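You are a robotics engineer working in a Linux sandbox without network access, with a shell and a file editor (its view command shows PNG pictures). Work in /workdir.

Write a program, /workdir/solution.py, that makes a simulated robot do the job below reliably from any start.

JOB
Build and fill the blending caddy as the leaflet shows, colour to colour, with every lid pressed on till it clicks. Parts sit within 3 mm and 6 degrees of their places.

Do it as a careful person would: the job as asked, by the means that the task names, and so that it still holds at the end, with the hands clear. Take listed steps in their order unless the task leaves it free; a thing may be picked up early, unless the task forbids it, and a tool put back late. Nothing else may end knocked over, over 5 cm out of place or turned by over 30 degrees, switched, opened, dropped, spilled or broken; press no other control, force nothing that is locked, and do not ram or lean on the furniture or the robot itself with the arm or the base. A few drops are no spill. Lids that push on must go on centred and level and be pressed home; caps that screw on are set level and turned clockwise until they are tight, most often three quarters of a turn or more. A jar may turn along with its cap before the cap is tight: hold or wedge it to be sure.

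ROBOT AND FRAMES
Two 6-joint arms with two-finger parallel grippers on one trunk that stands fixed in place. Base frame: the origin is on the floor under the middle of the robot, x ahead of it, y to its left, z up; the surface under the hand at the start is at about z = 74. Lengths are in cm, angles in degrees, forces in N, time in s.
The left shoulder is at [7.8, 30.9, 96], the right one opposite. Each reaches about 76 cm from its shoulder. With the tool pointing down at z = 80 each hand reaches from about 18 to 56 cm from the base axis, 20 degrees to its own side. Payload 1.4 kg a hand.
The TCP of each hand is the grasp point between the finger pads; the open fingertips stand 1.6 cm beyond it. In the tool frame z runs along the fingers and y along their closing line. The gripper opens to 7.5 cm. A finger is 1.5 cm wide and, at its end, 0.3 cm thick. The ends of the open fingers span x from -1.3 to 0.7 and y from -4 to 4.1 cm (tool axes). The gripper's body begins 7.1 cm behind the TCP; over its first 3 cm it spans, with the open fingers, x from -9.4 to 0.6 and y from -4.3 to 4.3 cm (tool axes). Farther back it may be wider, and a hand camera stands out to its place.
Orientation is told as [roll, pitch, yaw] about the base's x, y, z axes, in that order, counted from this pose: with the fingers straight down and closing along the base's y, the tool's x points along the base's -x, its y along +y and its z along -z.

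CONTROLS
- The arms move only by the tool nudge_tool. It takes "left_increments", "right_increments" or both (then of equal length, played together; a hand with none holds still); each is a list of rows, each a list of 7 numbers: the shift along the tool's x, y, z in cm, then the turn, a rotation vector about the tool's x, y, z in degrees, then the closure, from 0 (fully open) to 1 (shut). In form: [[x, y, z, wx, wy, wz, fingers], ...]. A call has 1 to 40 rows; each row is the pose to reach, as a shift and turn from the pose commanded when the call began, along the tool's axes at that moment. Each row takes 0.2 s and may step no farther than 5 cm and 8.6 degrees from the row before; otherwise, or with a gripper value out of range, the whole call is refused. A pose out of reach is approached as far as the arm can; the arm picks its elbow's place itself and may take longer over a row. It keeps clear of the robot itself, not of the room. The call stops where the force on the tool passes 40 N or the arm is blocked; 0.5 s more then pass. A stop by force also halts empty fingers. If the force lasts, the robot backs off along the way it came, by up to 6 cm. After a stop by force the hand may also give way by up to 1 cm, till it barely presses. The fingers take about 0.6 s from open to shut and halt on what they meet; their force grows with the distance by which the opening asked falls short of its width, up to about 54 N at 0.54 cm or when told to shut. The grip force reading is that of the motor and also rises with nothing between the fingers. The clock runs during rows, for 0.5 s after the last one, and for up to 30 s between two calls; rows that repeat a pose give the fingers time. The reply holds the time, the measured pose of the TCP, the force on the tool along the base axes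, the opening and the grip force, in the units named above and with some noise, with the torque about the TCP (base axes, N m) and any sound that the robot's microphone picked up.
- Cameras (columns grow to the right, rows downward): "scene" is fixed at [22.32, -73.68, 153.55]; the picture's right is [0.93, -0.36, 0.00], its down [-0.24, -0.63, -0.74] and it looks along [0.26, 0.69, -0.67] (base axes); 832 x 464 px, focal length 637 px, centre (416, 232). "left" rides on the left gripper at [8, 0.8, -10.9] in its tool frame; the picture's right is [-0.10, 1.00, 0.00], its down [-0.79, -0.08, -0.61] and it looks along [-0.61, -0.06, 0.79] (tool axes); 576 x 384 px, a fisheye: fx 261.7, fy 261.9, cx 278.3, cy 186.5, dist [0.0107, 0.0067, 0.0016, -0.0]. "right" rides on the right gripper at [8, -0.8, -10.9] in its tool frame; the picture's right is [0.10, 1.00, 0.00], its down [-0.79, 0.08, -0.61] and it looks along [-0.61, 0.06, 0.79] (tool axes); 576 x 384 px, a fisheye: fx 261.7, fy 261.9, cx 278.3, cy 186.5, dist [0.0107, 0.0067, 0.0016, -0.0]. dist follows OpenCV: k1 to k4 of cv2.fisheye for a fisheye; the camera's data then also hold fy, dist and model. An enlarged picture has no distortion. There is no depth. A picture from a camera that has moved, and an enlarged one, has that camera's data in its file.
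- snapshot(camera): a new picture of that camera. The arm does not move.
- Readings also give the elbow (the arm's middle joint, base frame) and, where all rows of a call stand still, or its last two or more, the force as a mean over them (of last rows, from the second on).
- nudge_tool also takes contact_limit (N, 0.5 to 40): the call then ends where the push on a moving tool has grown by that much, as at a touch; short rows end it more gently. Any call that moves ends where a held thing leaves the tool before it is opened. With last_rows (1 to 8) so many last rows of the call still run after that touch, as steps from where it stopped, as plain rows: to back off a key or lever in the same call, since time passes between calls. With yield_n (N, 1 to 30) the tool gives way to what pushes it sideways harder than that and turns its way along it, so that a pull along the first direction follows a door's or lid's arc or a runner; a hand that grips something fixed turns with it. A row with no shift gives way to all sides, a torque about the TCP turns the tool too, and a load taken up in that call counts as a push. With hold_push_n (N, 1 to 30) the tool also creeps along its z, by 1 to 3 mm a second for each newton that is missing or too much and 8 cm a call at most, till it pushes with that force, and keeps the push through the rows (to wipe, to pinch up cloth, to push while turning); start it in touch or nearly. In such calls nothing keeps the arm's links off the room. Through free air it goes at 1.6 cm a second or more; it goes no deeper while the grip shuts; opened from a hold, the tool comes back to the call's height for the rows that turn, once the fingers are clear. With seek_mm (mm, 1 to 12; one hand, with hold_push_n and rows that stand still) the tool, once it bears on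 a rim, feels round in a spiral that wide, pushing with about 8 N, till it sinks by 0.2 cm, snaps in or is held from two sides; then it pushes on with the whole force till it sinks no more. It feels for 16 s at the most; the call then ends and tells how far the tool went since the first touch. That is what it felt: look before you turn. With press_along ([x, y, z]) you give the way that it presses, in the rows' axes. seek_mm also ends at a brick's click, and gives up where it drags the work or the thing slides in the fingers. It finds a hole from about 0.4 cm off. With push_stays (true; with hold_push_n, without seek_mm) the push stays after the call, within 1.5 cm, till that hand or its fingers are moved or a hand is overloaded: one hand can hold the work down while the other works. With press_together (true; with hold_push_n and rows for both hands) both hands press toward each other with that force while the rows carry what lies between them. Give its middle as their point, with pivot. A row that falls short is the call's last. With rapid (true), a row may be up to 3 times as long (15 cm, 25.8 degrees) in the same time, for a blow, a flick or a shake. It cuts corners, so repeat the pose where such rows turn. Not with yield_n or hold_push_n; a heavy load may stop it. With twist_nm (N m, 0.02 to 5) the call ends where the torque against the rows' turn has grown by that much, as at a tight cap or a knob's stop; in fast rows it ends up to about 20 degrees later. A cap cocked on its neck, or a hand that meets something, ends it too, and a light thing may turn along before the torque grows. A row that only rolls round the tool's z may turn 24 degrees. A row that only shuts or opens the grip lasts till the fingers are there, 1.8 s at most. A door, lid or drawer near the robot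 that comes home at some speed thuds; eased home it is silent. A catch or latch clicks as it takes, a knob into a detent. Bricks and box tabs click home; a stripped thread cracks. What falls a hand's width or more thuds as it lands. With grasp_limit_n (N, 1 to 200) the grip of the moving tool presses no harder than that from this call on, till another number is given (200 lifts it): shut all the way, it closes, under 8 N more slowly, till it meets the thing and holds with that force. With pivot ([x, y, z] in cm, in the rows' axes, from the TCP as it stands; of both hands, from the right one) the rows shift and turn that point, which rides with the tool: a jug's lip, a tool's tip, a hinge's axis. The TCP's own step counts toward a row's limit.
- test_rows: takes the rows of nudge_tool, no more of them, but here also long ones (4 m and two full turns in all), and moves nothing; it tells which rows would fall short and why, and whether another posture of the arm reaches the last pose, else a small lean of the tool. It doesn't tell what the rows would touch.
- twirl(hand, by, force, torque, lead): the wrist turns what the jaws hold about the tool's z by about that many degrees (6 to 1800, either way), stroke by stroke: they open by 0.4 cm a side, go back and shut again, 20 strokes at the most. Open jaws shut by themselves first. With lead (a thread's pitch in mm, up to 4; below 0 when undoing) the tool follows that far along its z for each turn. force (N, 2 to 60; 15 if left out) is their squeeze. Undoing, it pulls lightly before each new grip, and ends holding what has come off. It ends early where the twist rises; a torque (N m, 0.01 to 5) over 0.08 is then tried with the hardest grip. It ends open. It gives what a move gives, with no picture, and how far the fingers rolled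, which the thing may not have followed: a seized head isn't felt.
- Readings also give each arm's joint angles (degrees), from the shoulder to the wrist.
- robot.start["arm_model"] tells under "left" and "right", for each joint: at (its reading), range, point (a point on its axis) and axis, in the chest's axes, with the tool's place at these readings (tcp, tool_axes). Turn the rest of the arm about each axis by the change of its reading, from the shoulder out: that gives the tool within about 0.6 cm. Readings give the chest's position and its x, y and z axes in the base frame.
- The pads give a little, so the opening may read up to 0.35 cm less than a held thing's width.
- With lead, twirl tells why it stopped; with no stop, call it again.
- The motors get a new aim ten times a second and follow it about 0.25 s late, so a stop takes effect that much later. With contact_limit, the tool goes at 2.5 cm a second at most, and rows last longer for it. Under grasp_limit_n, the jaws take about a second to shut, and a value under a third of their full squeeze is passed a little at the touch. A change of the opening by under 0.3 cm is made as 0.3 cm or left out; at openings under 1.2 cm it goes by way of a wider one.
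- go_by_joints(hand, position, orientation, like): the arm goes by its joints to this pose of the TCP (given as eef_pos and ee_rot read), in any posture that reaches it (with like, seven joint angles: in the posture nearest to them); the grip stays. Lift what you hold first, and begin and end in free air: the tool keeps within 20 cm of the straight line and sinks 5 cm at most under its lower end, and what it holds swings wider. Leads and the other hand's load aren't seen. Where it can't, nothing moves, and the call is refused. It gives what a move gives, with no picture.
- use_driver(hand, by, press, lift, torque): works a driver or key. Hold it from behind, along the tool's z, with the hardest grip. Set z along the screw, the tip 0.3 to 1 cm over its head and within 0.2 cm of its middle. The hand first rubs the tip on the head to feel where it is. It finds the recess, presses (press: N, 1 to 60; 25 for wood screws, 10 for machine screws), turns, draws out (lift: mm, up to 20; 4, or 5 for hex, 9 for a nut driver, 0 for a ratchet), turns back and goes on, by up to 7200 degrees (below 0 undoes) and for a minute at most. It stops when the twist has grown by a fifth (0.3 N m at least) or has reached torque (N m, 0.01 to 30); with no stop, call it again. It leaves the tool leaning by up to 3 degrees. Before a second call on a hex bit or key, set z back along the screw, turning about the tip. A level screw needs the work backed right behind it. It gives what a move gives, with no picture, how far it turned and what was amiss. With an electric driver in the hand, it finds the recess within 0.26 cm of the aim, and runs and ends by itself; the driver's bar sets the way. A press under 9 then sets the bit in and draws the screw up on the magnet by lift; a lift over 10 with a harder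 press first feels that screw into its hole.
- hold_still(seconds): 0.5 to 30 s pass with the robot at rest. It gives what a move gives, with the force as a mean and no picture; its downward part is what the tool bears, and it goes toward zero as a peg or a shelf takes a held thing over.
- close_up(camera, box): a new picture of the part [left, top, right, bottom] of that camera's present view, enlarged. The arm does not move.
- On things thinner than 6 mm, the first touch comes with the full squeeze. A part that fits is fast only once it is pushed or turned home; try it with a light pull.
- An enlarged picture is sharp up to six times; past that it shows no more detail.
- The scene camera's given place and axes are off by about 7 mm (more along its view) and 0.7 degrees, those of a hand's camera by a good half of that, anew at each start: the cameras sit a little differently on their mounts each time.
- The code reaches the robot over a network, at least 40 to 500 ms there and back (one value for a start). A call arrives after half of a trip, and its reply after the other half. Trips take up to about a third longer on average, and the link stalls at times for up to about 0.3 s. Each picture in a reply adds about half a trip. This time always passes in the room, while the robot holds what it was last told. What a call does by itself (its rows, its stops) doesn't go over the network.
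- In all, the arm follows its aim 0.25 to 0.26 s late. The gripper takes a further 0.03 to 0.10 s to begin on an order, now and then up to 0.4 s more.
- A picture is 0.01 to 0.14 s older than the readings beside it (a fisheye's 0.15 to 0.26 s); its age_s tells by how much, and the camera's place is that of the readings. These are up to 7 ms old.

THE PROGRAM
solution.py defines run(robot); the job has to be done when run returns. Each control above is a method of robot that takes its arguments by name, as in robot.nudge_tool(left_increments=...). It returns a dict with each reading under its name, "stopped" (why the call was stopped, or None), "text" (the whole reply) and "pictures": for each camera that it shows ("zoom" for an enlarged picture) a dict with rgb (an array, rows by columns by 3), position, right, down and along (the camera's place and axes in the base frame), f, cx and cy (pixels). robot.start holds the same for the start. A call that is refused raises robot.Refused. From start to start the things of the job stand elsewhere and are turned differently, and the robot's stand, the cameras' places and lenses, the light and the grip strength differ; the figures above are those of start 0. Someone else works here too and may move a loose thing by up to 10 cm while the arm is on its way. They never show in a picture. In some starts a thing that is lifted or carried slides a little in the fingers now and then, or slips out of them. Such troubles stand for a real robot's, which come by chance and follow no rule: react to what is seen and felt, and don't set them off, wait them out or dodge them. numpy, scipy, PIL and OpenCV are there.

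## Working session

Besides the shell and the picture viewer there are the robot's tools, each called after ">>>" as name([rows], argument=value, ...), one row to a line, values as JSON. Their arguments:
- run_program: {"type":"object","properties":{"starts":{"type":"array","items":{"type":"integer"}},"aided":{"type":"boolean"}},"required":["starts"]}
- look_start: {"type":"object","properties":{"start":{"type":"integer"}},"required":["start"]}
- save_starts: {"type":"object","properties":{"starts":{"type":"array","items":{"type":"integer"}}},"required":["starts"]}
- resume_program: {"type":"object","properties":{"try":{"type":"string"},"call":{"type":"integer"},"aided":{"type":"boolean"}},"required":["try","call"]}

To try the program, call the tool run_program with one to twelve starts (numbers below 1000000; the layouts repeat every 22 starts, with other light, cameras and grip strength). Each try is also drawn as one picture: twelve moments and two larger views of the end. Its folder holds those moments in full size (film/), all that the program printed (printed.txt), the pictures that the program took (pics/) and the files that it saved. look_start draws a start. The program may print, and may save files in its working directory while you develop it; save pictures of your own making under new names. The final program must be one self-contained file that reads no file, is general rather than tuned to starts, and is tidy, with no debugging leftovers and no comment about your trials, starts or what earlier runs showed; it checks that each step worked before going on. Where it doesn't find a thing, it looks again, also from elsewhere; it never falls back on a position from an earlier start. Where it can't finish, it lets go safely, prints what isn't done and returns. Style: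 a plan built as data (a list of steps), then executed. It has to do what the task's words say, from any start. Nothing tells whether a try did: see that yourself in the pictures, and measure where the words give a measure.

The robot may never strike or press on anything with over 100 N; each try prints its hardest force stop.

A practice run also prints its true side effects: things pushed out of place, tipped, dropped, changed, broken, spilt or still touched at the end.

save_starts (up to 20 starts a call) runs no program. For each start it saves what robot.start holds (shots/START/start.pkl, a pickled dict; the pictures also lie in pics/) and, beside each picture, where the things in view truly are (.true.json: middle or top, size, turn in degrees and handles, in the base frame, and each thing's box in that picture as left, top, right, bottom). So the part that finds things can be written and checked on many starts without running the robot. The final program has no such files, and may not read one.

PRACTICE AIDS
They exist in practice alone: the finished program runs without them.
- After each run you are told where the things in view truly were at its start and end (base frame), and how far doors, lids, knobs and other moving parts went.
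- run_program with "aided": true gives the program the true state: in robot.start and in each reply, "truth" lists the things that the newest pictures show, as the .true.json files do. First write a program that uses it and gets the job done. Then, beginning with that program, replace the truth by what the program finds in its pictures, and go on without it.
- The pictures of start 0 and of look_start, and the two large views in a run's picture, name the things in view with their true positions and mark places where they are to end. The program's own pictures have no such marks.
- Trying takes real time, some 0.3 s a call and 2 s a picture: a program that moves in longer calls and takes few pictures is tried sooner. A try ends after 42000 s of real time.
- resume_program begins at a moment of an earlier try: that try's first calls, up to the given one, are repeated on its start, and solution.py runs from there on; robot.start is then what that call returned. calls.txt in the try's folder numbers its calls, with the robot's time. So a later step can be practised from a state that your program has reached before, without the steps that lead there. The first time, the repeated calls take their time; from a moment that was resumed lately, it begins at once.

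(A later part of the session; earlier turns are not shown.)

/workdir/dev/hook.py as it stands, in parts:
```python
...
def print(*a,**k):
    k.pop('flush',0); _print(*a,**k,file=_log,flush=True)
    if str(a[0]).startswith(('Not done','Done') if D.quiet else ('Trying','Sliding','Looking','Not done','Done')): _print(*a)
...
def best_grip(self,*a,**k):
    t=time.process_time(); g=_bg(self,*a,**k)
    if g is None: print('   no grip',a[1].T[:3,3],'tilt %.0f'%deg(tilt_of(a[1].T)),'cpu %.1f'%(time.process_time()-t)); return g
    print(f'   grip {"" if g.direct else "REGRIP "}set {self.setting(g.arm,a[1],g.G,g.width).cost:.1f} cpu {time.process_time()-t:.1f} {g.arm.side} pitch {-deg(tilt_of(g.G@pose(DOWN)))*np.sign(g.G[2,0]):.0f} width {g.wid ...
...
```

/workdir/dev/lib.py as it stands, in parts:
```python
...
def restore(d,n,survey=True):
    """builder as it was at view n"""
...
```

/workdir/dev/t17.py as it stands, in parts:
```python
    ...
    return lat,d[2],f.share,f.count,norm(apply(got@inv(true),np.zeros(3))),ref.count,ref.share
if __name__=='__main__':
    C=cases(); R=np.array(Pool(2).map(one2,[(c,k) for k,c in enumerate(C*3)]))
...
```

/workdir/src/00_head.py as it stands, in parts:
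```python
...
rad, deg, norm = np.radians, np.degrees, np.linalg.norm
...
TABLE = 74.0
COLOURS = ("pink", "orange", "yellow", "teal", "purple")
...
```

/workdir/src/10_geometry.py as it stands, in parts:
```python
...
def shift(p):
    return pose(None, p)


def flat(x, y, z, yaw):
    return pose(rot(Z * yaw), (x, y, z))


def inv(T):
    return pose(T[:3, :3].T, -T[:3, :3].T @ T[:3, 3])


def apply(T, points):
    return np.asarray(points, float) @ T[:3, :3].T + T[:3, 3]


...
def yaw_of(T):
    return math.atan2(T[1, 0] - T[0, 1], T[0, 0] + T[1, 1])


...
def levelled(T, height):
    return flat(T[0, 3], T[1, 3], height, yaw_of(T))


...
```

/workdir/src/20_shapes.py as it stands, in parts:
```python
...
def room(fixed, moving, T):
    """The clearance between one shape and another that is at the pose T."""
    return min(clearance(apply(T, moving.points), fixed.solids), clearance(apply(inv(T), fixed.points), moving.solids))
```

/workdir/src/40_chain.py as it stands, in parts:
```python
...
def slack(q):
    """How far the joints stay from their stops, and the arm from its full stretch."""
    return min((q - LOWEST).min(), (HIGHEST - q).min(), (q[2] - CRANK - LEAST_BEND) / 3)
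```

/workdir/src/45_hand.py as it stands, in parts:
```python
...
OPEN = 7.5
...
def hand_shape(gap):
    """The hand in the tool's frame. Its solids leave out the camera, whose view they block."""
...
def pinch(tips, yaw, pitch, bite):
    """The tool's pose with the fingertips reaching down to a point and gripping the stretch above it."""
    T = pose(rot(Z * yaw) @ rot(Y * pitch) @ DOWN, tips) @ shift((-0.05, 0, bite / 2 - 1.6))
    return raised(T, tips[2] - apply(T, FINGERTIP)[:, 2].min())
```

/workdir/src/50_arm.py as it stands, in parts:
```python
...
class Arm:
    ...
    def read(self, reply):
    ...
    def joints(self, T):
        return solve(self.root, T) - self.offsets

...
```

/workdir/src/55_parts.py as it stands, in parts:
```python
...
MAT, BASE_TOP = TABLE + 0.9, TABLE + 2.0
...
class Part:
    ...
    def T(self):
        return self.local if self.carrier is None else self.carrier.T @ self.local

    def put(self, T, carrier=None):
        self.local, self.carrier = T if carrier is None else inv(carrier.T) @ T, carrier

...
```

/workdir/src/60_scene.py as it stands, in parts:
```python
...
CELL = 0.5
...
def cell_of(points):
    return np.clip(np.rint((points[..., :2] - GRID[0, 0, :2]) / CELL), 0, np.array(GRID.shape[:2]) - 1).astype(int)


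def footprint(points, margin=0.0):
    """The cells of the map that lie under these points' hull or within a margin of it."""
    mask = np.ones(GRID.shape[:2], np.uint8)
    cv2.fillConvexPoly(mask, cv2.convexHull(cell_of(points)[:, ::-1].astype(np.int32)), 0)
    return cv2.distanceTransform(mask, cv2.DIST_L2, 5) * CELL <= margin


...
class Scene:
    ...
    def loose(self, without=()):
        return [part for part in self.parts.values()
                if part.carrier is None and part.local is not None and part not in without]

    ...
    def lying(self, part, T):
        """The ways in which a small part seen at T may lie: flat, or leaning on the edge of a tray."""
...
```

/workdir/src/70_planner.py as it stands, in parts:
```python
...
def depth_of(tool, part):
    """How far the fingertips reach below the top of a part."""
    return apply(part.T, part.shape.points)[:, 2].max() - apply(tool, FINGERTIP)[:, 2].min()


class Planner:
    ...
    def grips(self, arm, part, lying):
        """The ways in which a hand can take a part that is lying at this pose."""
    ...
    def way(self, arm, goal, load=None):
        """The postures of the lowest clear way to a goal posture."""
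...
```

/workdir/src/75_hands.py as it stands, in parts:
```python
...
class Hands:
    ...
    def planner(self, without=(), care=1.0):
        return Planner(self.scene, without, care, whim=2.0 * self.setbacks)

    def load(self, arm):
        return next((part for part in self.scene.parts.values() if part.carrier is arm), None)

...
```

View /workdir/dev/t.png

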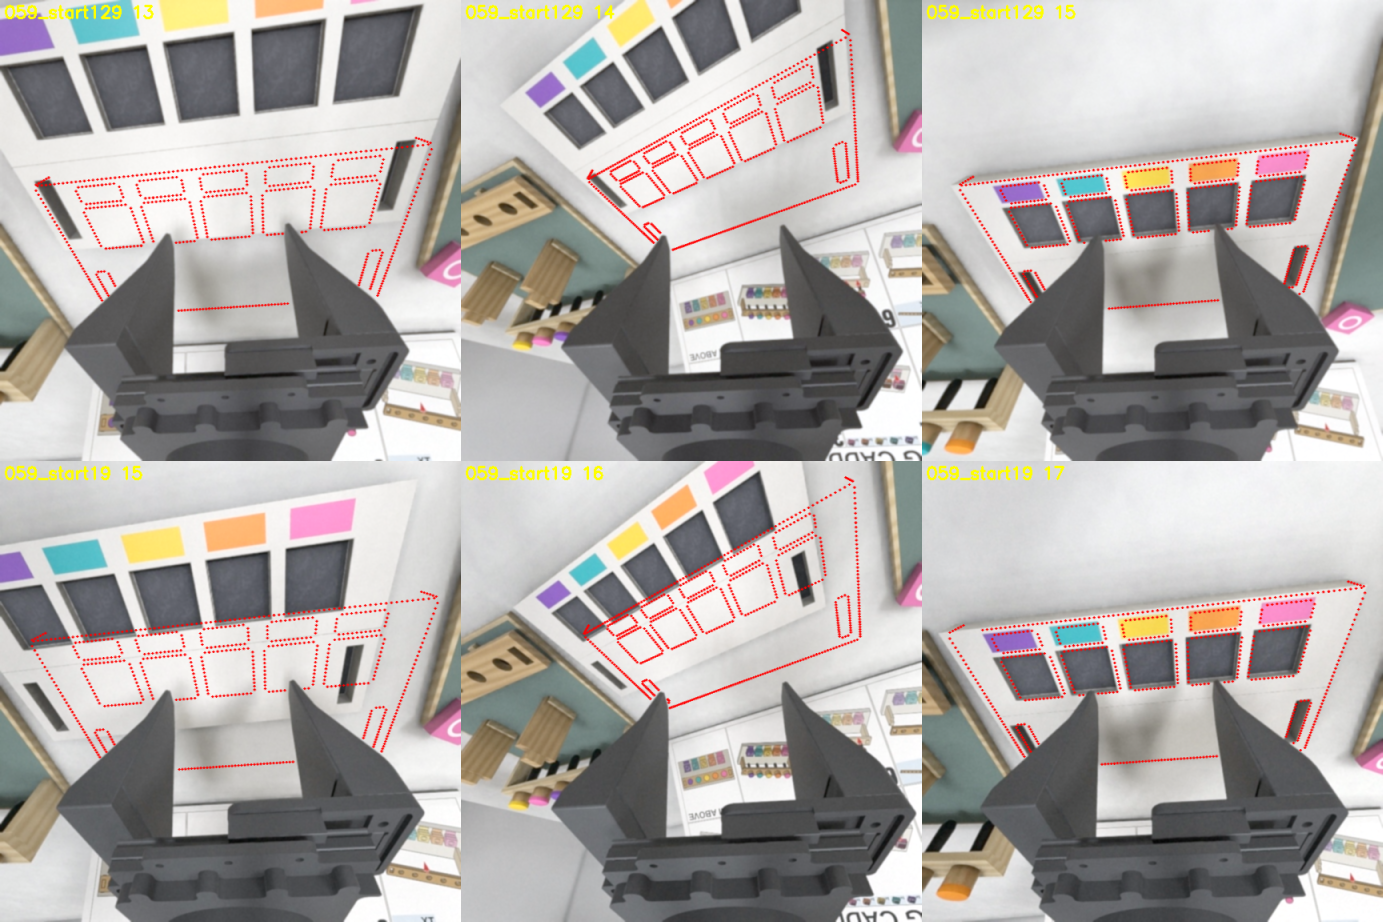

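```bash
cd /workdir && cat runs/048_start109/printed.txt | cut -c1-200; for r in 045_start3 050_start92; do echo == $r; grep -B14 -A8 "lie differently" runs/$r/log.txt | cut -c1-150 | head -60; done
```

```text
Trying to stand the first upright in its slot: stopped in row 10 (right hand): the held thing left the tool; the commanded pose is now the measured one.
Trying to stand the first upright in its slot: the first upright seems to lie differently at each look.
Trying to stand the first upright in its slot: the first upright is not where it was.
Done: the caddy is built and filled.
== 045_start3
search orange lid t=1268 real=1403 cpu=267
    v116 recognise orange lid 0.89/56 at [45.44  3.26 77.01] tilt 163 cpu 4.4 TRUE [45.8, 6.0, 77.8] tilt 48
    v117 recognise orange lid 0.63/61 at [43.49  3.55 77.85] tilt 163 cpu 4.2 TRUE [45.8, 6.0, 77.8] tilt 48
    v118 recognise orange lid 0.80/81 at [43.94  2.46 78.68] tilt 76 cpu 4.5 TRUE [45.8, 6.0, 77.8] tilt 48
pick orange lid t=1298 real=1439 cpu=281
   grip REGRIP set inf cpu 7.9 left pitch 91 width 3.3 open 4.2 cost 1.8 at [43.41  2.39 78.55] tilt 76
    v119 recognise orange lid 0.79/63 at [44.97  3.14 77.04] tilt 179 cpu 3.9 TRUE [45.8, 6.0, 77.8] tilt 48
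    v119 loose 0.76/63 [15.6 7.4 -9.5|-52.4 91.1 33.1]
   grip REGRIP set inf cpu 13.9 left pitch 141 width 3.3 open 3.9 cost 7.5 at [44.97  3.13 77.6 ] tilt 179
    v120 loose 0.87/64 [3.0 0.6 -3.2|-1.5 2.0 -0.9]
   grip REGRIP set inf cpu 12.1 left pitch 138 width 3.3 open 3.9 cost 13.5 at [45.27  3.19 77.28] tilt 178
    v121 loose 0.89/64 [1.4 2.1 -0.5|0.2 1.0 0.2]
   grip REGRIP set inf cpu 19.4 left pitch 133 width 3.3 open 3.9 cost 12.5 at [45.41  3.4  77.23] tilt 177
    v122 loose 0.87/63 [-1.1 -1.9 -0.1|1.3 1.0 -0.1]
Trying to press the orange lid on: the orange lid seems to lie differently at each look.
pick orange lid t=1394 real=1559 cpu=340
   grip REGRIP set inf cpu 19.5 right pitch -118 width 3.3 open 3.9 cost 13.8 at [45.3   3.21 77.22] tilt 176
    v123 recognise orange lid 0.95/38 at [44.64  3.23 76.39] tilt 165 cpu 3.7 TRUE [45.8, 6.0, 77.8] tilt 48
    v123 loose 0.52/12 [0.0 0.0 0.0|0.0 0.0 0.0]
Trying to press the orange lid on: the orange lid is not where it was.
search orange lid t=1438 real=1610 cpu=364
    v124 recognise orange lid 0.75/76 at [42.93  3.32 78.68] tilt 154 cpu 4.4 TRUE [45.8, 6.0, 77.8] tilt 48
    v125 recognise orange lid 0.82/73 at [45.31  3.8  77.43] tilt 165 cpu 4.5 TRUE [45.8, 6.0, 77.8] tilt 48
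--
    v155 recognise orange lid 0.82/52 at [44.76  3.52 77.28] tilt 95 cpu 5.8 TRUE [45.8, 6.0, 77.8] tilt 48
pick orange lid t=1798 real=1997 cpu=514
   grip REGRIP set 20.4 cpu 12.0 left pitch 51 width 3.3 open 4.2 cost 3.5 at [44.26  3.1  79.74] tilt 57
    v156 recognise orange lid 0.73/71 at [45.31  3.53 77.63] tilt 125 cpu 6.0 TRUE [45.8, 6.0, 77.8] tilt 48
    v156 loose 0.73/71 [7.1 7.4 -17.9|37.8 59.7 -43.1]
   grip REGRIP set inf cpu 4.5 right pitch 90 width 1.1 open 1.7 cost 15.1 at [44.97  3.83 77.95] tilt 125
    v157 recognise orange lid 0.62/58 at [44.38  2.28 77.51] tilt 174 cpu 5.3 TRUE [45.8, 6.0, 77.8] tilt 48
    v157 loose 0.61/58 [-5.3 -15.2 1.0|35.1 46.0 -1.6]
   grip REGRIP set inf cpu 10.7 right pitch -120 width 3.3 open 3.9 cost 9.3 at [44.44  2.31 78.05] tilt 174
    v158 recognise orange lid 0.70/67 at [43.84  2.08 76.77] tilt 13 cpu 4.9 TRUE [45.8, 6.0, 77.8] tilt 48
    v158 loose 0.73/72 [-6.6 -3.7 -18.1|168.6 17.4 -16.7]
   grip set 3.6 cpu 4.7 left pitch -2 width 3.3 open 4.7 cost 3.6 at [43.78  1.94 76.25] tilt 13
    v159 recognise orange lid 0.65/66 at [46.93  4.07 79.04] tilt 113 cpu 4.2 TRUE [45.8, 6.0, 77.8] tilt 48
    v159 loose 0.65/66 [33.8 25.8 30.0|103.3 -70.5 15.2]
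Trying to press the orange lid on: the orange lid seems to lie differently at each look.
Not done STEP press the orange lid on
Not done: press the orange lid on; press the yellow lid on; press the teal lid on; press the purple lid on; look the caddy over
END t=1916 real=2126 cpu=570
== 050_start92
    v99 recognise second upright 0.90/91 at [ 48.8  -18.46  75.44] tilt 89 cpu 2.9 
pick second upright t=1188 real=1835 cpu=98
   grip set 18.6 cpu 13.2 right pitch -69 width 4.39 open 5.3 cost 18.4 at [ 48.82 -22.26  75.41] tilt 89
    v100 recognise second upright 0.67/59 at [ 50.25 -17.41  75.56] tilt 108 cpu 2.7 
    v100 loose 0.69/59 [16.2 12.3 13.2|-18.2 -13.6 4.6]
   grip set 12.1 cpu 5.6 right pitch 73 width 4.39 open 5.8 cost 12.6 at [ 50.43 -21.03  76.73] tilt 108
    v101 recognise second upright 0.81/110 at [ 48.51 -16.45  77.84] tilt 13 cpu 3.2 
    v101 loose 0.67/57 [-21.1 37.5 -26.1|77.3 -76.0 -49.0]
   grip set 8.5 cpu 6.8 right pitch 3 width 0.98 open 1.9 cost 4.9 at [ 48.32 -17.28  74.12] tilt 13
    v102 recognise second upright 0.78/123 at [ 51.46 -14.79  78.78] tilt 31 cpu 3.1 
    v102 loose 0.79/124 [35.3 44.5 14.1|42.8 -9.0 0.6]
   grip set 9.7 cpu 6.2 right pitch 25 width 0.98 open 2.4 cost 3.4 at [ 51.85 -12.84  75.53] tilt 31
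    v103 recognise second upright 0.72/121 at [ 51.38 -12.49  78.44] tilt 114 cpu 3.0 
    v103 loose 0.68/106 [-6.5 -31.4 44.7|-143.5 0.1 -16.8]
Trying to lay the rail on the uprights: the second upright seems to lie differently at each look.
pick second upright t=1275 real=1944 cpu=144
   grip REGRIP set inf cpu 4.8 left pitch -59 width 0.98 open 1.9 cost 6.8 at [ 51.2  -15.98  79.99] tilt 114
    v104 recognise second upright 0.73/100 at [ 50.05 -17.19  74.94] tilt 90 cpu 3.0 
    v104 loose 0.76/101 [-12.0 -49.7 -50.7|17.3 -81.2 18.9]
   grip set 17.2 cpu 5.9 right pitch -70 width 4.39 open 5.8 cost 10.0 at [ 50.   -20.95  74.93] tilt 90
    v105 recognise second upright 0.00/0 at [0.  0.  3.8] tilt 0 cpu 2.9 
    v105 loose 0.25/37 [0.0 0.0 0.0|0.0 0.0 0.0]
Trying to lay the rail on the uprights: the second upright is not where it was.
--
    v108 recognise second upright 0.78/126 at [ 47.95 -19.54  77.52] tilt 73 cpu 3.4 
pick second upright t=1351 real=2031 cpu=172
   grip set 17.3 cpu 3.3 right pitch 65 width 0.98 open 1.9 cost 10.6 at [ 51.94 -20.73  75.77] tilt 70
    v109 recognise second upright 0.72/122 at [ 51.81 -17.41  77.39] tilt 105 cpu 3.0 
    v109 loose 0.72/122 [-0.9 69.8 26.2|175.0 1.1 -11.4]
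   grip set 20.8 cpu 3.7 right pitch 65 width 0.98 open 1.6 cost 6.0 at [ 51.85 -13.75  78.39] tilt 105
    v110 recognise second upright 0.71/120 at [ 51.81 -17.03  78.1 ] tilt 83 cpu 3.2 
    v110 loose 0.71/120 [-0.2 -70.5 -7.5|171.8 0.2 -4.1]
   grip set 12.4 cpu 4.3 right pitch 73 width 0.98 open 1.6 cost 6.4 at [ 51.82 -20.8   77.64] tilt 83
    v111 recognise second upright 0.75/126 at [ 51.73 -17.15  77.25] tilt 109 cpu 2.9 
    v111 loose 0.74/124 [-1.2 72.4 8.7|-167.9 -0.7 -1.5]
   grip set 11.7 cpu 3.5 right pitch 64 width 0.98 open 1.6 cost 9.6 at [ 51.7  -13.56  78.51] tilt 109
    v112 recognise second upright 0.87/117 at [ 49.26 -15.58  79.38] tilt 19 cpu 2.9 
    v112 loose 0.87/117 [-29.6 -9.1 -27.3|-92.2 6.2 5.9]
Trying to lay the rail on the uprights: the second upright seems to lie differently at each look.
pick second upright t=1431 real=2122 cpu=202
   grip set 0.8 cpu 4.6 right pitch 18 width 0.98 open 1.6 cost 4.6 at [ 48.74 -14.47  75.78] tilt 19
    v113 recognise second upright 0.70/112 at [ 51.36 -15.39  78.81] tilt 123 cpu 2.7 
    v113 loose 0.70/112 [24.4 -41.0 50.8|-139.9 -6.8 2.9]
   grip REGRIP set inf cpu 4.8 right pitch -123 width 0.98 open 1.6 cost 5.3 at [ 51.18 -18.57  80.86] tilt 123
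    v114 recognise second upright 0.83/126 at [ 51.42 -14.59  78.45] tilt 33 cpu 3.3 
    v114 loose 0.82/124 [6.0 19.5 -56.0|89.8 -0.2 9.4]
   grip set 3.1 cpu 6.3 right pitch 42 width 0.98 open 1.6 cost 3.9 at [ 51.78 -16.62  75.26] tilt 33
    v115 recognise second upright 0.71/121 at [ 51.42 -15.32  77.77] tilt 109 cpu 3.5 
    v115 loose 0.70/120 [-4.9 48.9 37.5|141.0 1.2 14.4]
   grip set 14.8 cpu 3.9 right pitch 59 width 0.98 open 1.6 cost 15.0 at [ 51.29 -11.73  79.01] tilt 109
    v116 recognise second upright 0.80/87 at [ 51.65 -18.13  76.06] tilt 97 cpu 3.0 
    v116 loose 0.63/65 [3.2 -102.2 -24.8|152.9 0.8 10.6]
Trying to lay the rail on the uprights: the second upright seems to lie differently at each look.
pick second upright t=1510 real=2219 cpu=236
   grip REGRIP set inf cpu 7.5 left pitch -47 width 0.98 open 1.9 cost 22.6 at [ 51.61 -21.94  76.53] tilt 97
    v117 recognise second upright 0.79/132 at [ 48.62 -25.8   74.9 ] tilt 97 cpu 2.6 
    v117 loose 0.76/120 [6.9 -27.9 -12.0|-68.1 51.8 80.0]
   grip REGRIP set inf cpu 9.1 right pitch -42 width 4.39 open 5.0 cost 15.3 at [ 52.3  -24.74  75.33] tilt 97
    v118 recognise second upright 0.58/88 at [ 46.47 -23.11  75.46] tilt 102 cpu 1.7 
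    v118 loose 0.29/36 [0.0 0.0 0.0|0.0 0.0 0.0]
```

```bash
cd /workdir/dev && python - <<'EOF'
import json,glob,numpy as np
np.set_printoptions(precision=1,suppress=True,linewidth=180)
d=json.load(open('/workdir/shots/0/pics/000_scene.true.json')); T=d if isinstance(d,list) else d.get('things',d); print([t['name'] for t in T]); print(T[1])
L={}
for s in list(range(20))+[108,109]:
    things={}
    for f in glob.glob(f'/workdir/shots/{s}/pics/*.true.json'):
        d=json.load(open(f)); 
        for t in (d if isinstance(d,list) else d['things']): things[(t['name'],tuple(t['centre']))]=t
    L[s%22]=list(things.values())
    P=np.array([t['centre'] for t in things.values() if 'cube' in t['name'] or 'lid' in t['name']]); b=[t for t in things.values() if 'base' in t['name']][0]; r=[t for t in things.values() if 'rail' in t['name']]
    D=np.linalg.norm(P[:,None,:2]-P[None,:,:2],axis=2)+99*np.eye(len(P))
    print(s%22,len(P),'x',P[:,0].min(),P[:,0].max(),'y',P[:,1].min(),P[:,1].max(),'mean',P[:,:2].mean(0),'dmin %.1f'%D.min(),'base',b['centre'][:2],b['yaw'],'rail',[(t['centre'][:2],t['yaw']) for t in r])
import pickle; pickle.dump(L,open('layouts.pkl','wb'))
EOF
```

```text
['caddy base', 'pink ink cube', 'pink mini blender', 'orange ink cube', 'orange mini blender', 'yellow ink cube', 'yellow mini blender', 'teal ink cube', 'teal mini blender', 'purple ink cube', 'purple mini blender', 'wooden upright', 'wooden upright', 'tool rail', 'pink lid', 'orange lid']
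{'name': 'pink ink cube', 'centre': [50.4, 25.3, 75.9], 'size': [3.3, 3.3, 2.1], 'yaw': 83.0, 'tilt': 0, 'foot_top_z': [74.9, 77.0], 'box': [367, 180, 386, 198]}
0 7 x 37.5 56.1 y 17.7 37.3 mean [47.  27.3] dmin 5.9 base [52.0, 0.7] -89.0 rail [([39.2, -26.3], -90.0)]
1 7 x 39.7 60.9 y 30.7 47.8 mean [50.6 38.8] dmin 6.1 base [50.0, 13.2] -160.0 rail [([41.2, -12.1], -99.0)]
2 7 x 34.9 56.0 y 21.9 47.0 mean [47.  33.7] dmin 7.8 base [51.7, 4.9] -158.0 rail [([40.8, -20.9], -96.0)]
3 7 x 35.8 54.8 y 23.5 47.1 mean [46.7 34.8] dmin 5.8 base [50.3, 6.2] 158.0 rail [([39.1, -21.6], -103.0)]
4 7 x 34.5 54.1 y 15.1 38.0 mean [43.1 27.8] dmin 7.0 base [49.6, -3.7] -97.0 rail [([40.7, -36.7], -97.0)]
5 7 x 26.3 50.3 y 27.9 51.5 mean [37.5 37.5] dmin 7.0 base [39.7, 11.2] -86.0 rail [([30.3, -19.2], -105.0)]
6 7 x 30.1 55.9 y 27.4 49.5 mean [42.4 36.4] dmin 5.7 base [48.7, 11.6] -90.0 rail [([34.2, -16.3], -90.0)]
7 7 x 28.0 54.3 y 22.8 48.5 mean [42.5 34.4] dmin 8.6 base [47.3, 7.2] -92.0 rail [([36.9, -25.1], -104.0)]
8 7 x 26.9 47.1 y 18.1 43.4 mean [35.2 30.5] dmin 5.9 base [39.8, -1.9] -164.0 rail [([30.3, -27.7], -105.0)]
9 7 x 38.6 60.2 y 12.9 33.2 mean [50.8 22.7] dmin 6.4 base [50.9, -1.8] -165.0 rail [([40.0, -34.1], -109.0)]
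10 7 x 30.1 55.6 y 19.7 39.1 mean [44.  28.6] dmin 6.6 base [49.1, 1.7] -102.0 rail [([34.2, -26.3], -90.0)]
11 7 x 30.3 54.1 y 30.3 51.8 mean [37.8 40.5] dmin 5.4 base [49.7, 11.6] -82.0 rail [([35.4, -19.1], -96.0)]
12 7 x 31.7 55.9 y 12.0 35.5 mean [43.2 23.4] dmin 7.2 base [45.7, -6.8] 174.0 rail [([35.5, -32.3], -104.0)]
13 7 x 23.9 46.3 y 29.1 52.5 mean [34.7 43.4] dmin 5.7 base [37.4, 7.6] 6.0 rail [([30.5, -16.2], -95.0)]
14 7 x 28.5 50.0 y 29.0 43.1 mean [40.9 36.1] dmin 5.9 base [44.3, 12.6] -88.0 rail [([34.3, -16.6], -109.0)]
15 7 x 29.1 53.9 y 24.3 42.5 mean [42.2 31.5] dmin 5.1 base [46.4, 6.8] -85.0 rail [([34.1, -20.6], -91.0)]
16 7 x 36.2 59.3 y 26.1 40.1 mean [50.7 33.3] dmin 5.6 base [50.9, 5.5] 38.0 rail [([41.5, -22.4], -106.0)]
17 7 x 33.6 61.1 y 25.1 48.2 mean [45.4 35.6] dmin 5.8 base [50.7, 10.6] -159.0 rail [([40.8, -22.4], -98.0)]
18 7 x 35.0 60.7 y 28.5 48.9 mean [49.8 37.4] dmin 6.0 base [54.8, 12.6] -91.0 rail [([40.7, -15.6], -97.0)]
19 7 x 22.8 51.2 y 19.8 42.6 mean [37.9 33.8] dmin 6.7 base [43.1, 2.0] -98.0 rail [([30.2, -26.8], -102.0)]
20 7 x 29.6 55.3 y 28.9 50.4 mean [42.  38.7] dmin 6.0 base [47.7, 10.7] -91.0 rail [([34.2, -16.3], -90.0)]
21 7 x 24.9 54.3 y 30.3 53.5 mean [40.9 40.9] dmin 7.2 base [44.8, 9.8] 8.0 rail [([35.7, -20.3], -97.0)]
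```

```bash
cd /workdir/dev && cat > mc.py <<'EOF'
from lib import *
from multiprocessing import Pool
import copy
RUN=sys.argv[1]; NV=int(sys.argv[2]); N=int(sys.argv[3])
B,v=restore(RUN,NV); S=B.scene
tray=max(S.trays,key=lambda t:t[1][1,3]); half=tray[0].points[:,:2].max(0)
names=[f'{c} {k}' for k in('cube','lid') for c in COLOURS]
S0=dict(trays=list(S.trays),table=S.table.copy(),bare=S.bare.copy(),mats=S.mats.copy(),leaflet=list(S.leaflet),base=S.base.T.copy())
def settle(part,xy,yaw):
    T=flat(*xy,MAT,yaw); sh,tr=max(S.trays,key=lambda t:t[1][1,3]); loc=apply(inv(tr),T[:3,3])[:2]; out=norm(loc-np.clip(loc,-half,half))
    inside=(half-np.abs(loc)).min()
    if inside>0.1: return T
    if out>2.1: return levelled(T,TABLE)
    L=S.lying(part,T); return L[1] if len(L)>1 else T
def scene(seed):
    rng=np.random.default_rng(seed); dy=int(rng.integers(-20,25)); D=shift((0,dy*CELL,0))
    S.trays=[(s,D@T) for s,T in S0['trays']]; S.leaflet=[(s,D@T) for s,T in S0['leaflet']]
    for k in('table','bare','mats'): setattr(S,k,np.roll(S0[k],dy,1))
    S.base.put(D@S0['base']); S.rack=[]
    for p in S.parts.values(): p.put(None); p.fumbles=[]; p.regrips=0
    tr=max(S.trays,key=lambda t:t[1][1,3])[1]; pts=[]
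    for n in names:
        while True:
            xy=tr[:2,3]+rng.uniform(-1,1,2)*(16.5,14.5)
            if all(norm(xy-o)>5.2 for o in pts) and xy[0]>21 and not footprint(apply(S.base.T,S.base.shape.points),3)[tuple(cell_of(np.r_[xy,0]))]: break
        pts.append(xy); S.parts[n].put(settle(S.parts[n],xy,rng.uniform(0,6.28)))
    out=[]
    for n in names:
        p=S.parts[n]; at=p.T[:3,3].copy(); log=[]
        if at[0]<30 or at[0]>57:
            for k in range(5):
                B.setbacks=min(k,1); g=B.planner([p]).best_grip(B.arms,p)
                if g:
                    T=p.T@g.G; clear=room(S.things([p]),hand_shape(round(g.opening,1)),T)
                    if clear>0.1 and slack(g.arm.joints(T))>rad(2):
                        g.arm.q=g.arm.joints(pinch(apply(S.base.T,Z*6),0,0,0)); g.arm.gap=g.opening; g.arm.closure=1-g.opening/OPEN
                        try: B.planner(care=0.3).way(g.arm,g.arm.joints(shift(g.out*(depth_of(T,p)+1.5))@T)); log.append('ok' if g.direct else 'regrip')
                        except Trouble: log.append('NOWAY')
                        break
                    log.append('refused')
                else: log.append('none')
                try:
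                    arm,T,pull=B.planner([p],0.5).pull(B.arms,p); log.append('pull')
                    p.put(settle(p,p.T[:2,3]+pull[:2],yaw_of(p.T)))
                except Trouble: log.append('DEAD'); break
            else: log.append('DEAD')
            out.append((seed,n,at.round(1).tolist(),log))
        p.local,p.carrier=p.seat,S.base
    return out
if __name__=='__main__':
    print('tray',tray[1][:3,3],half,'base',S.base.T[:3,3]); R=sum(Pool(2).map(scene,range(N),1),[])
    from collections import Counter
    print(len(R),Counter(' '.join(r[3]) for r in R))
    for r in R:
        if r[3][-1] in('DEAD','NOWAY'): print(r)
    pickle.dump(R,open('mc.pkl','wb'))
EOF
time OMP_NUM_THREADS=1 timeout 560 python mc.py 059_start107 16 90
```

```text
tray [37.75 29.5  74.9 ] [12.3  12.05] base [30.678  0.004 76.338]
239 Counter({'ok': 176, 'regrip': 42, 'none pull ok': 6, 'refused pull ok': 3, 'none pull regrip': 3, 'refused pull regrip': 2, 'refused pull refused DEAD': 1, 'none pull refused pull ok': 1, 'refused DEAD': 1, 'NOWAY': 1, 'none DEAD': 1, 'none pull none DEAD': 1, 'none pull refused DEAD': 1})
(5, 'orange cube', [23.0, 31.1, 74.0], ['refused', 'pull', 'refused', 'DEAD'])
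(33, 'yellow cube', [22.9, 27.8, 74.0], ['refused', 'DEAD'])
(64, 'yellow cube', [22.4, 28.1, 74.0], ['NOWAY'])
(68, 'orange cube', [25.6, 30.8, 74.7], ['none', 'DEAD'])
(70, 'orange cube', [21.8, 29.5, 74.0], ['none', 'pull', 'none', 'DEAD'])
(72, 'pink cube', [21.5, 32.7, 74.0], ['none', 'pull', 'refused', 'DEAD'])
real	2m53.164s
user	5m41.420s
sys	0m0.122s
```

```bash
cd /workdir/dev && sed -n 140,175p ../src/55_parts.py; python - <<'EOF'
s=open('mc.py').read()
s=s.replace("""                except Trouble: log.append('DEAD'); break
""","""                except Trouble:
                    log.append('DEAD')
                    if VERB:
                        for o in sorted(S.loose([p]),key=lambda o:norm(o.middle-p.middle))[:5]:
                            pl=B.planner([p,o]); gs=[g.cost for a in B.arms for g in pl.grips(a,p,p.T)]
                            try: B.planner([p,o],0.5).pull(B.arms,p); pu='pull'
                            except Trouble: pu='-'
                            print(seed,p.T[:3,3],'without',o.name,'%.0f cm'%norm(o.middle-p.middle),len(gs),np.sort(gs)[:3],pu,flush=True)
                    break
""").replace("names=[f","VERB=len(sys.argv)>4\nnames=[f").replace("range(N),1)","[int(x) for x in sys.argv[4:]] or range(N),1)")
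open('mc.py','w').write(s)
EOF
OMP_NUM_THREADS=1 python mc.py 059_start107 16 0 5 33 68 70 72 | sort -s -n -k1,1
```

```text
    def lose(self):
        self.last = self.middle
        self.put(None)

    @property
    def centre(self):
        return self.shape.vertices[0].mean(0)

    @property
    def middle(self):
        return apply(self.T, self.centre)

    def surroundings(self, margin):
        """The corners of a box that is larger than the part by a margin."""
        low, high = self.shape.points.min(0), self.shape.points.max(0)
        return apply(self.T, corners(high - low + 2 * margin * np.array((1, 1, 0.3)), (low + high) / 2))

    def touches(self, points, T):
        """Which points are in or right beside the part when it is at T."""
        return np.min([outside(points, solid) for solid in placed(self.shape.solids, T)], axis=0) < 0.25

    def resting(self, R):
        """Its pose when turned by R, with its middle over the origin and its lowest point level with it."""
        T = pose(R) @ shift(-self.centre)
        return raised(T, -apply(T, self.shape.points)[:, 2].min())

    def rests(self):
        return [self.resting(rot(rad((*angles, 0)))) for angles in self.kind.rests]


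def kit():
    """The parts that go on the base."""
    rail_height = SHOULDER_HEIGHT - SLOT_DEPTH
    for colour, x in COLUMNS.items():
        yield Part(f"{colour} cube", CUBE, cube_shape(colour), shift((x, POCKET_ROW, -POCKET_DEPTH)))
    for colour, x in COLUMNS.items():
tray [37.75 29.5  74.9 ] [12.3  12.05] base [30.678  0.004 76.338]
(5, 'orange cube', [23.0, 31.1, 74.0], ['refused', 'pull', 'refused', 'DEAD'])
(33, 'yellow cube', [22.9, 27.8, 74.0], ['refused', 'DEAD'])
(68, 'orange cube', [25.6, 30.8, 74.7], ['none', 'DEAD'])
(70, 'orange cube', [21.8, 29.5, 74.0], ['none', 'pull', 'none', 'DEAD'])
(72, 'pink cube', [21.5, 32.7, 74.0], ['none', 'pull', 'refused', 'DEAD'])
5 [23.464 33.58  74.   ] without purple lid 6 cm 2 [ 4.952 20.676] pull
5 [23.464 33.58  74.   ] without teal lid 7 cm 2 [ 7.349 19.825] -
5 [23.464 33.58  74.   ] without pink lid 11 cm 2 [ 6.207 19.749] -
5 [23.464 33.58  74.   ] without yellow cube 12 cm 2 [ 7.299 20.069] -
5 [23.464 33.58  74.   ] without orange lid 14 cm 2 [ 7.296 20.652] -
15 Counter({'ok': 9, 'refused pull refused DEAD': 1, 'refused DEAD': 1, 'none DEAD': 1, 'none pull none DEAD': 1, 'none pull ok': 1, 'none pull refused DEAD': 1})
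33 [22.886 27.775 74.   ] without yellow lid 7 cm 0 [] pull
33 [22.886 27.775 74.   ] without pink lid 12 cm 0 [] -
33 [22.886 27.775 74.   ] without purple cube 12 cm 0 [] -
33 [22.886 27.775 74.   ] without teal cube 19 cm 0 [] -
33 [22.886 27.775 74.   ] without purple lid 24 cm 0 [] -
68 [25.633 30.755 74.665] without teal cube 10 cm 0 [] pull
68 [25.633 30.755 74.665] without yellow cube 11 cm 0 [] pull
68 [25.633 30.755 74.665] without pink lid 13 cm 0 [] -
68 [25.633 30.755 74.665] without purple lid 13 cm 0 [] pull
68 [25.633 30.755 74.665] without teal lid 14 cm 0 [] -
70 [22.194 27.028 74.   ] without teal cube 5 cm 0 [] -
70 [22.194 27.028 74.   ] without yellow lid 9 cm 0 [] pull
70 [22.194 27.028 74.   ] without purple cube 11 cm 0 [] pull
70 [22.194 27.028 74.   ] without yellow cube 16 cm 0 [] pull
70 [22.194 27.028 74.   ] without orange lid 17 cm 0 [] -
72 [23.385 34.319 74.   ] without teal lid 6 cm 1 [4.445] pull
72 [23.385 34.319 74.   ] without purple lid 7 cm 0 [] pull
72 [23.385 34.319 74.   ] without teal cube 17 cm 0 [] -
72 [23.385 34.319 74.   ] without orange lid 18 cm 0 [] -
72 [23.385 34.319 74.   ] without purple cube 21 cm 0 [] -
```

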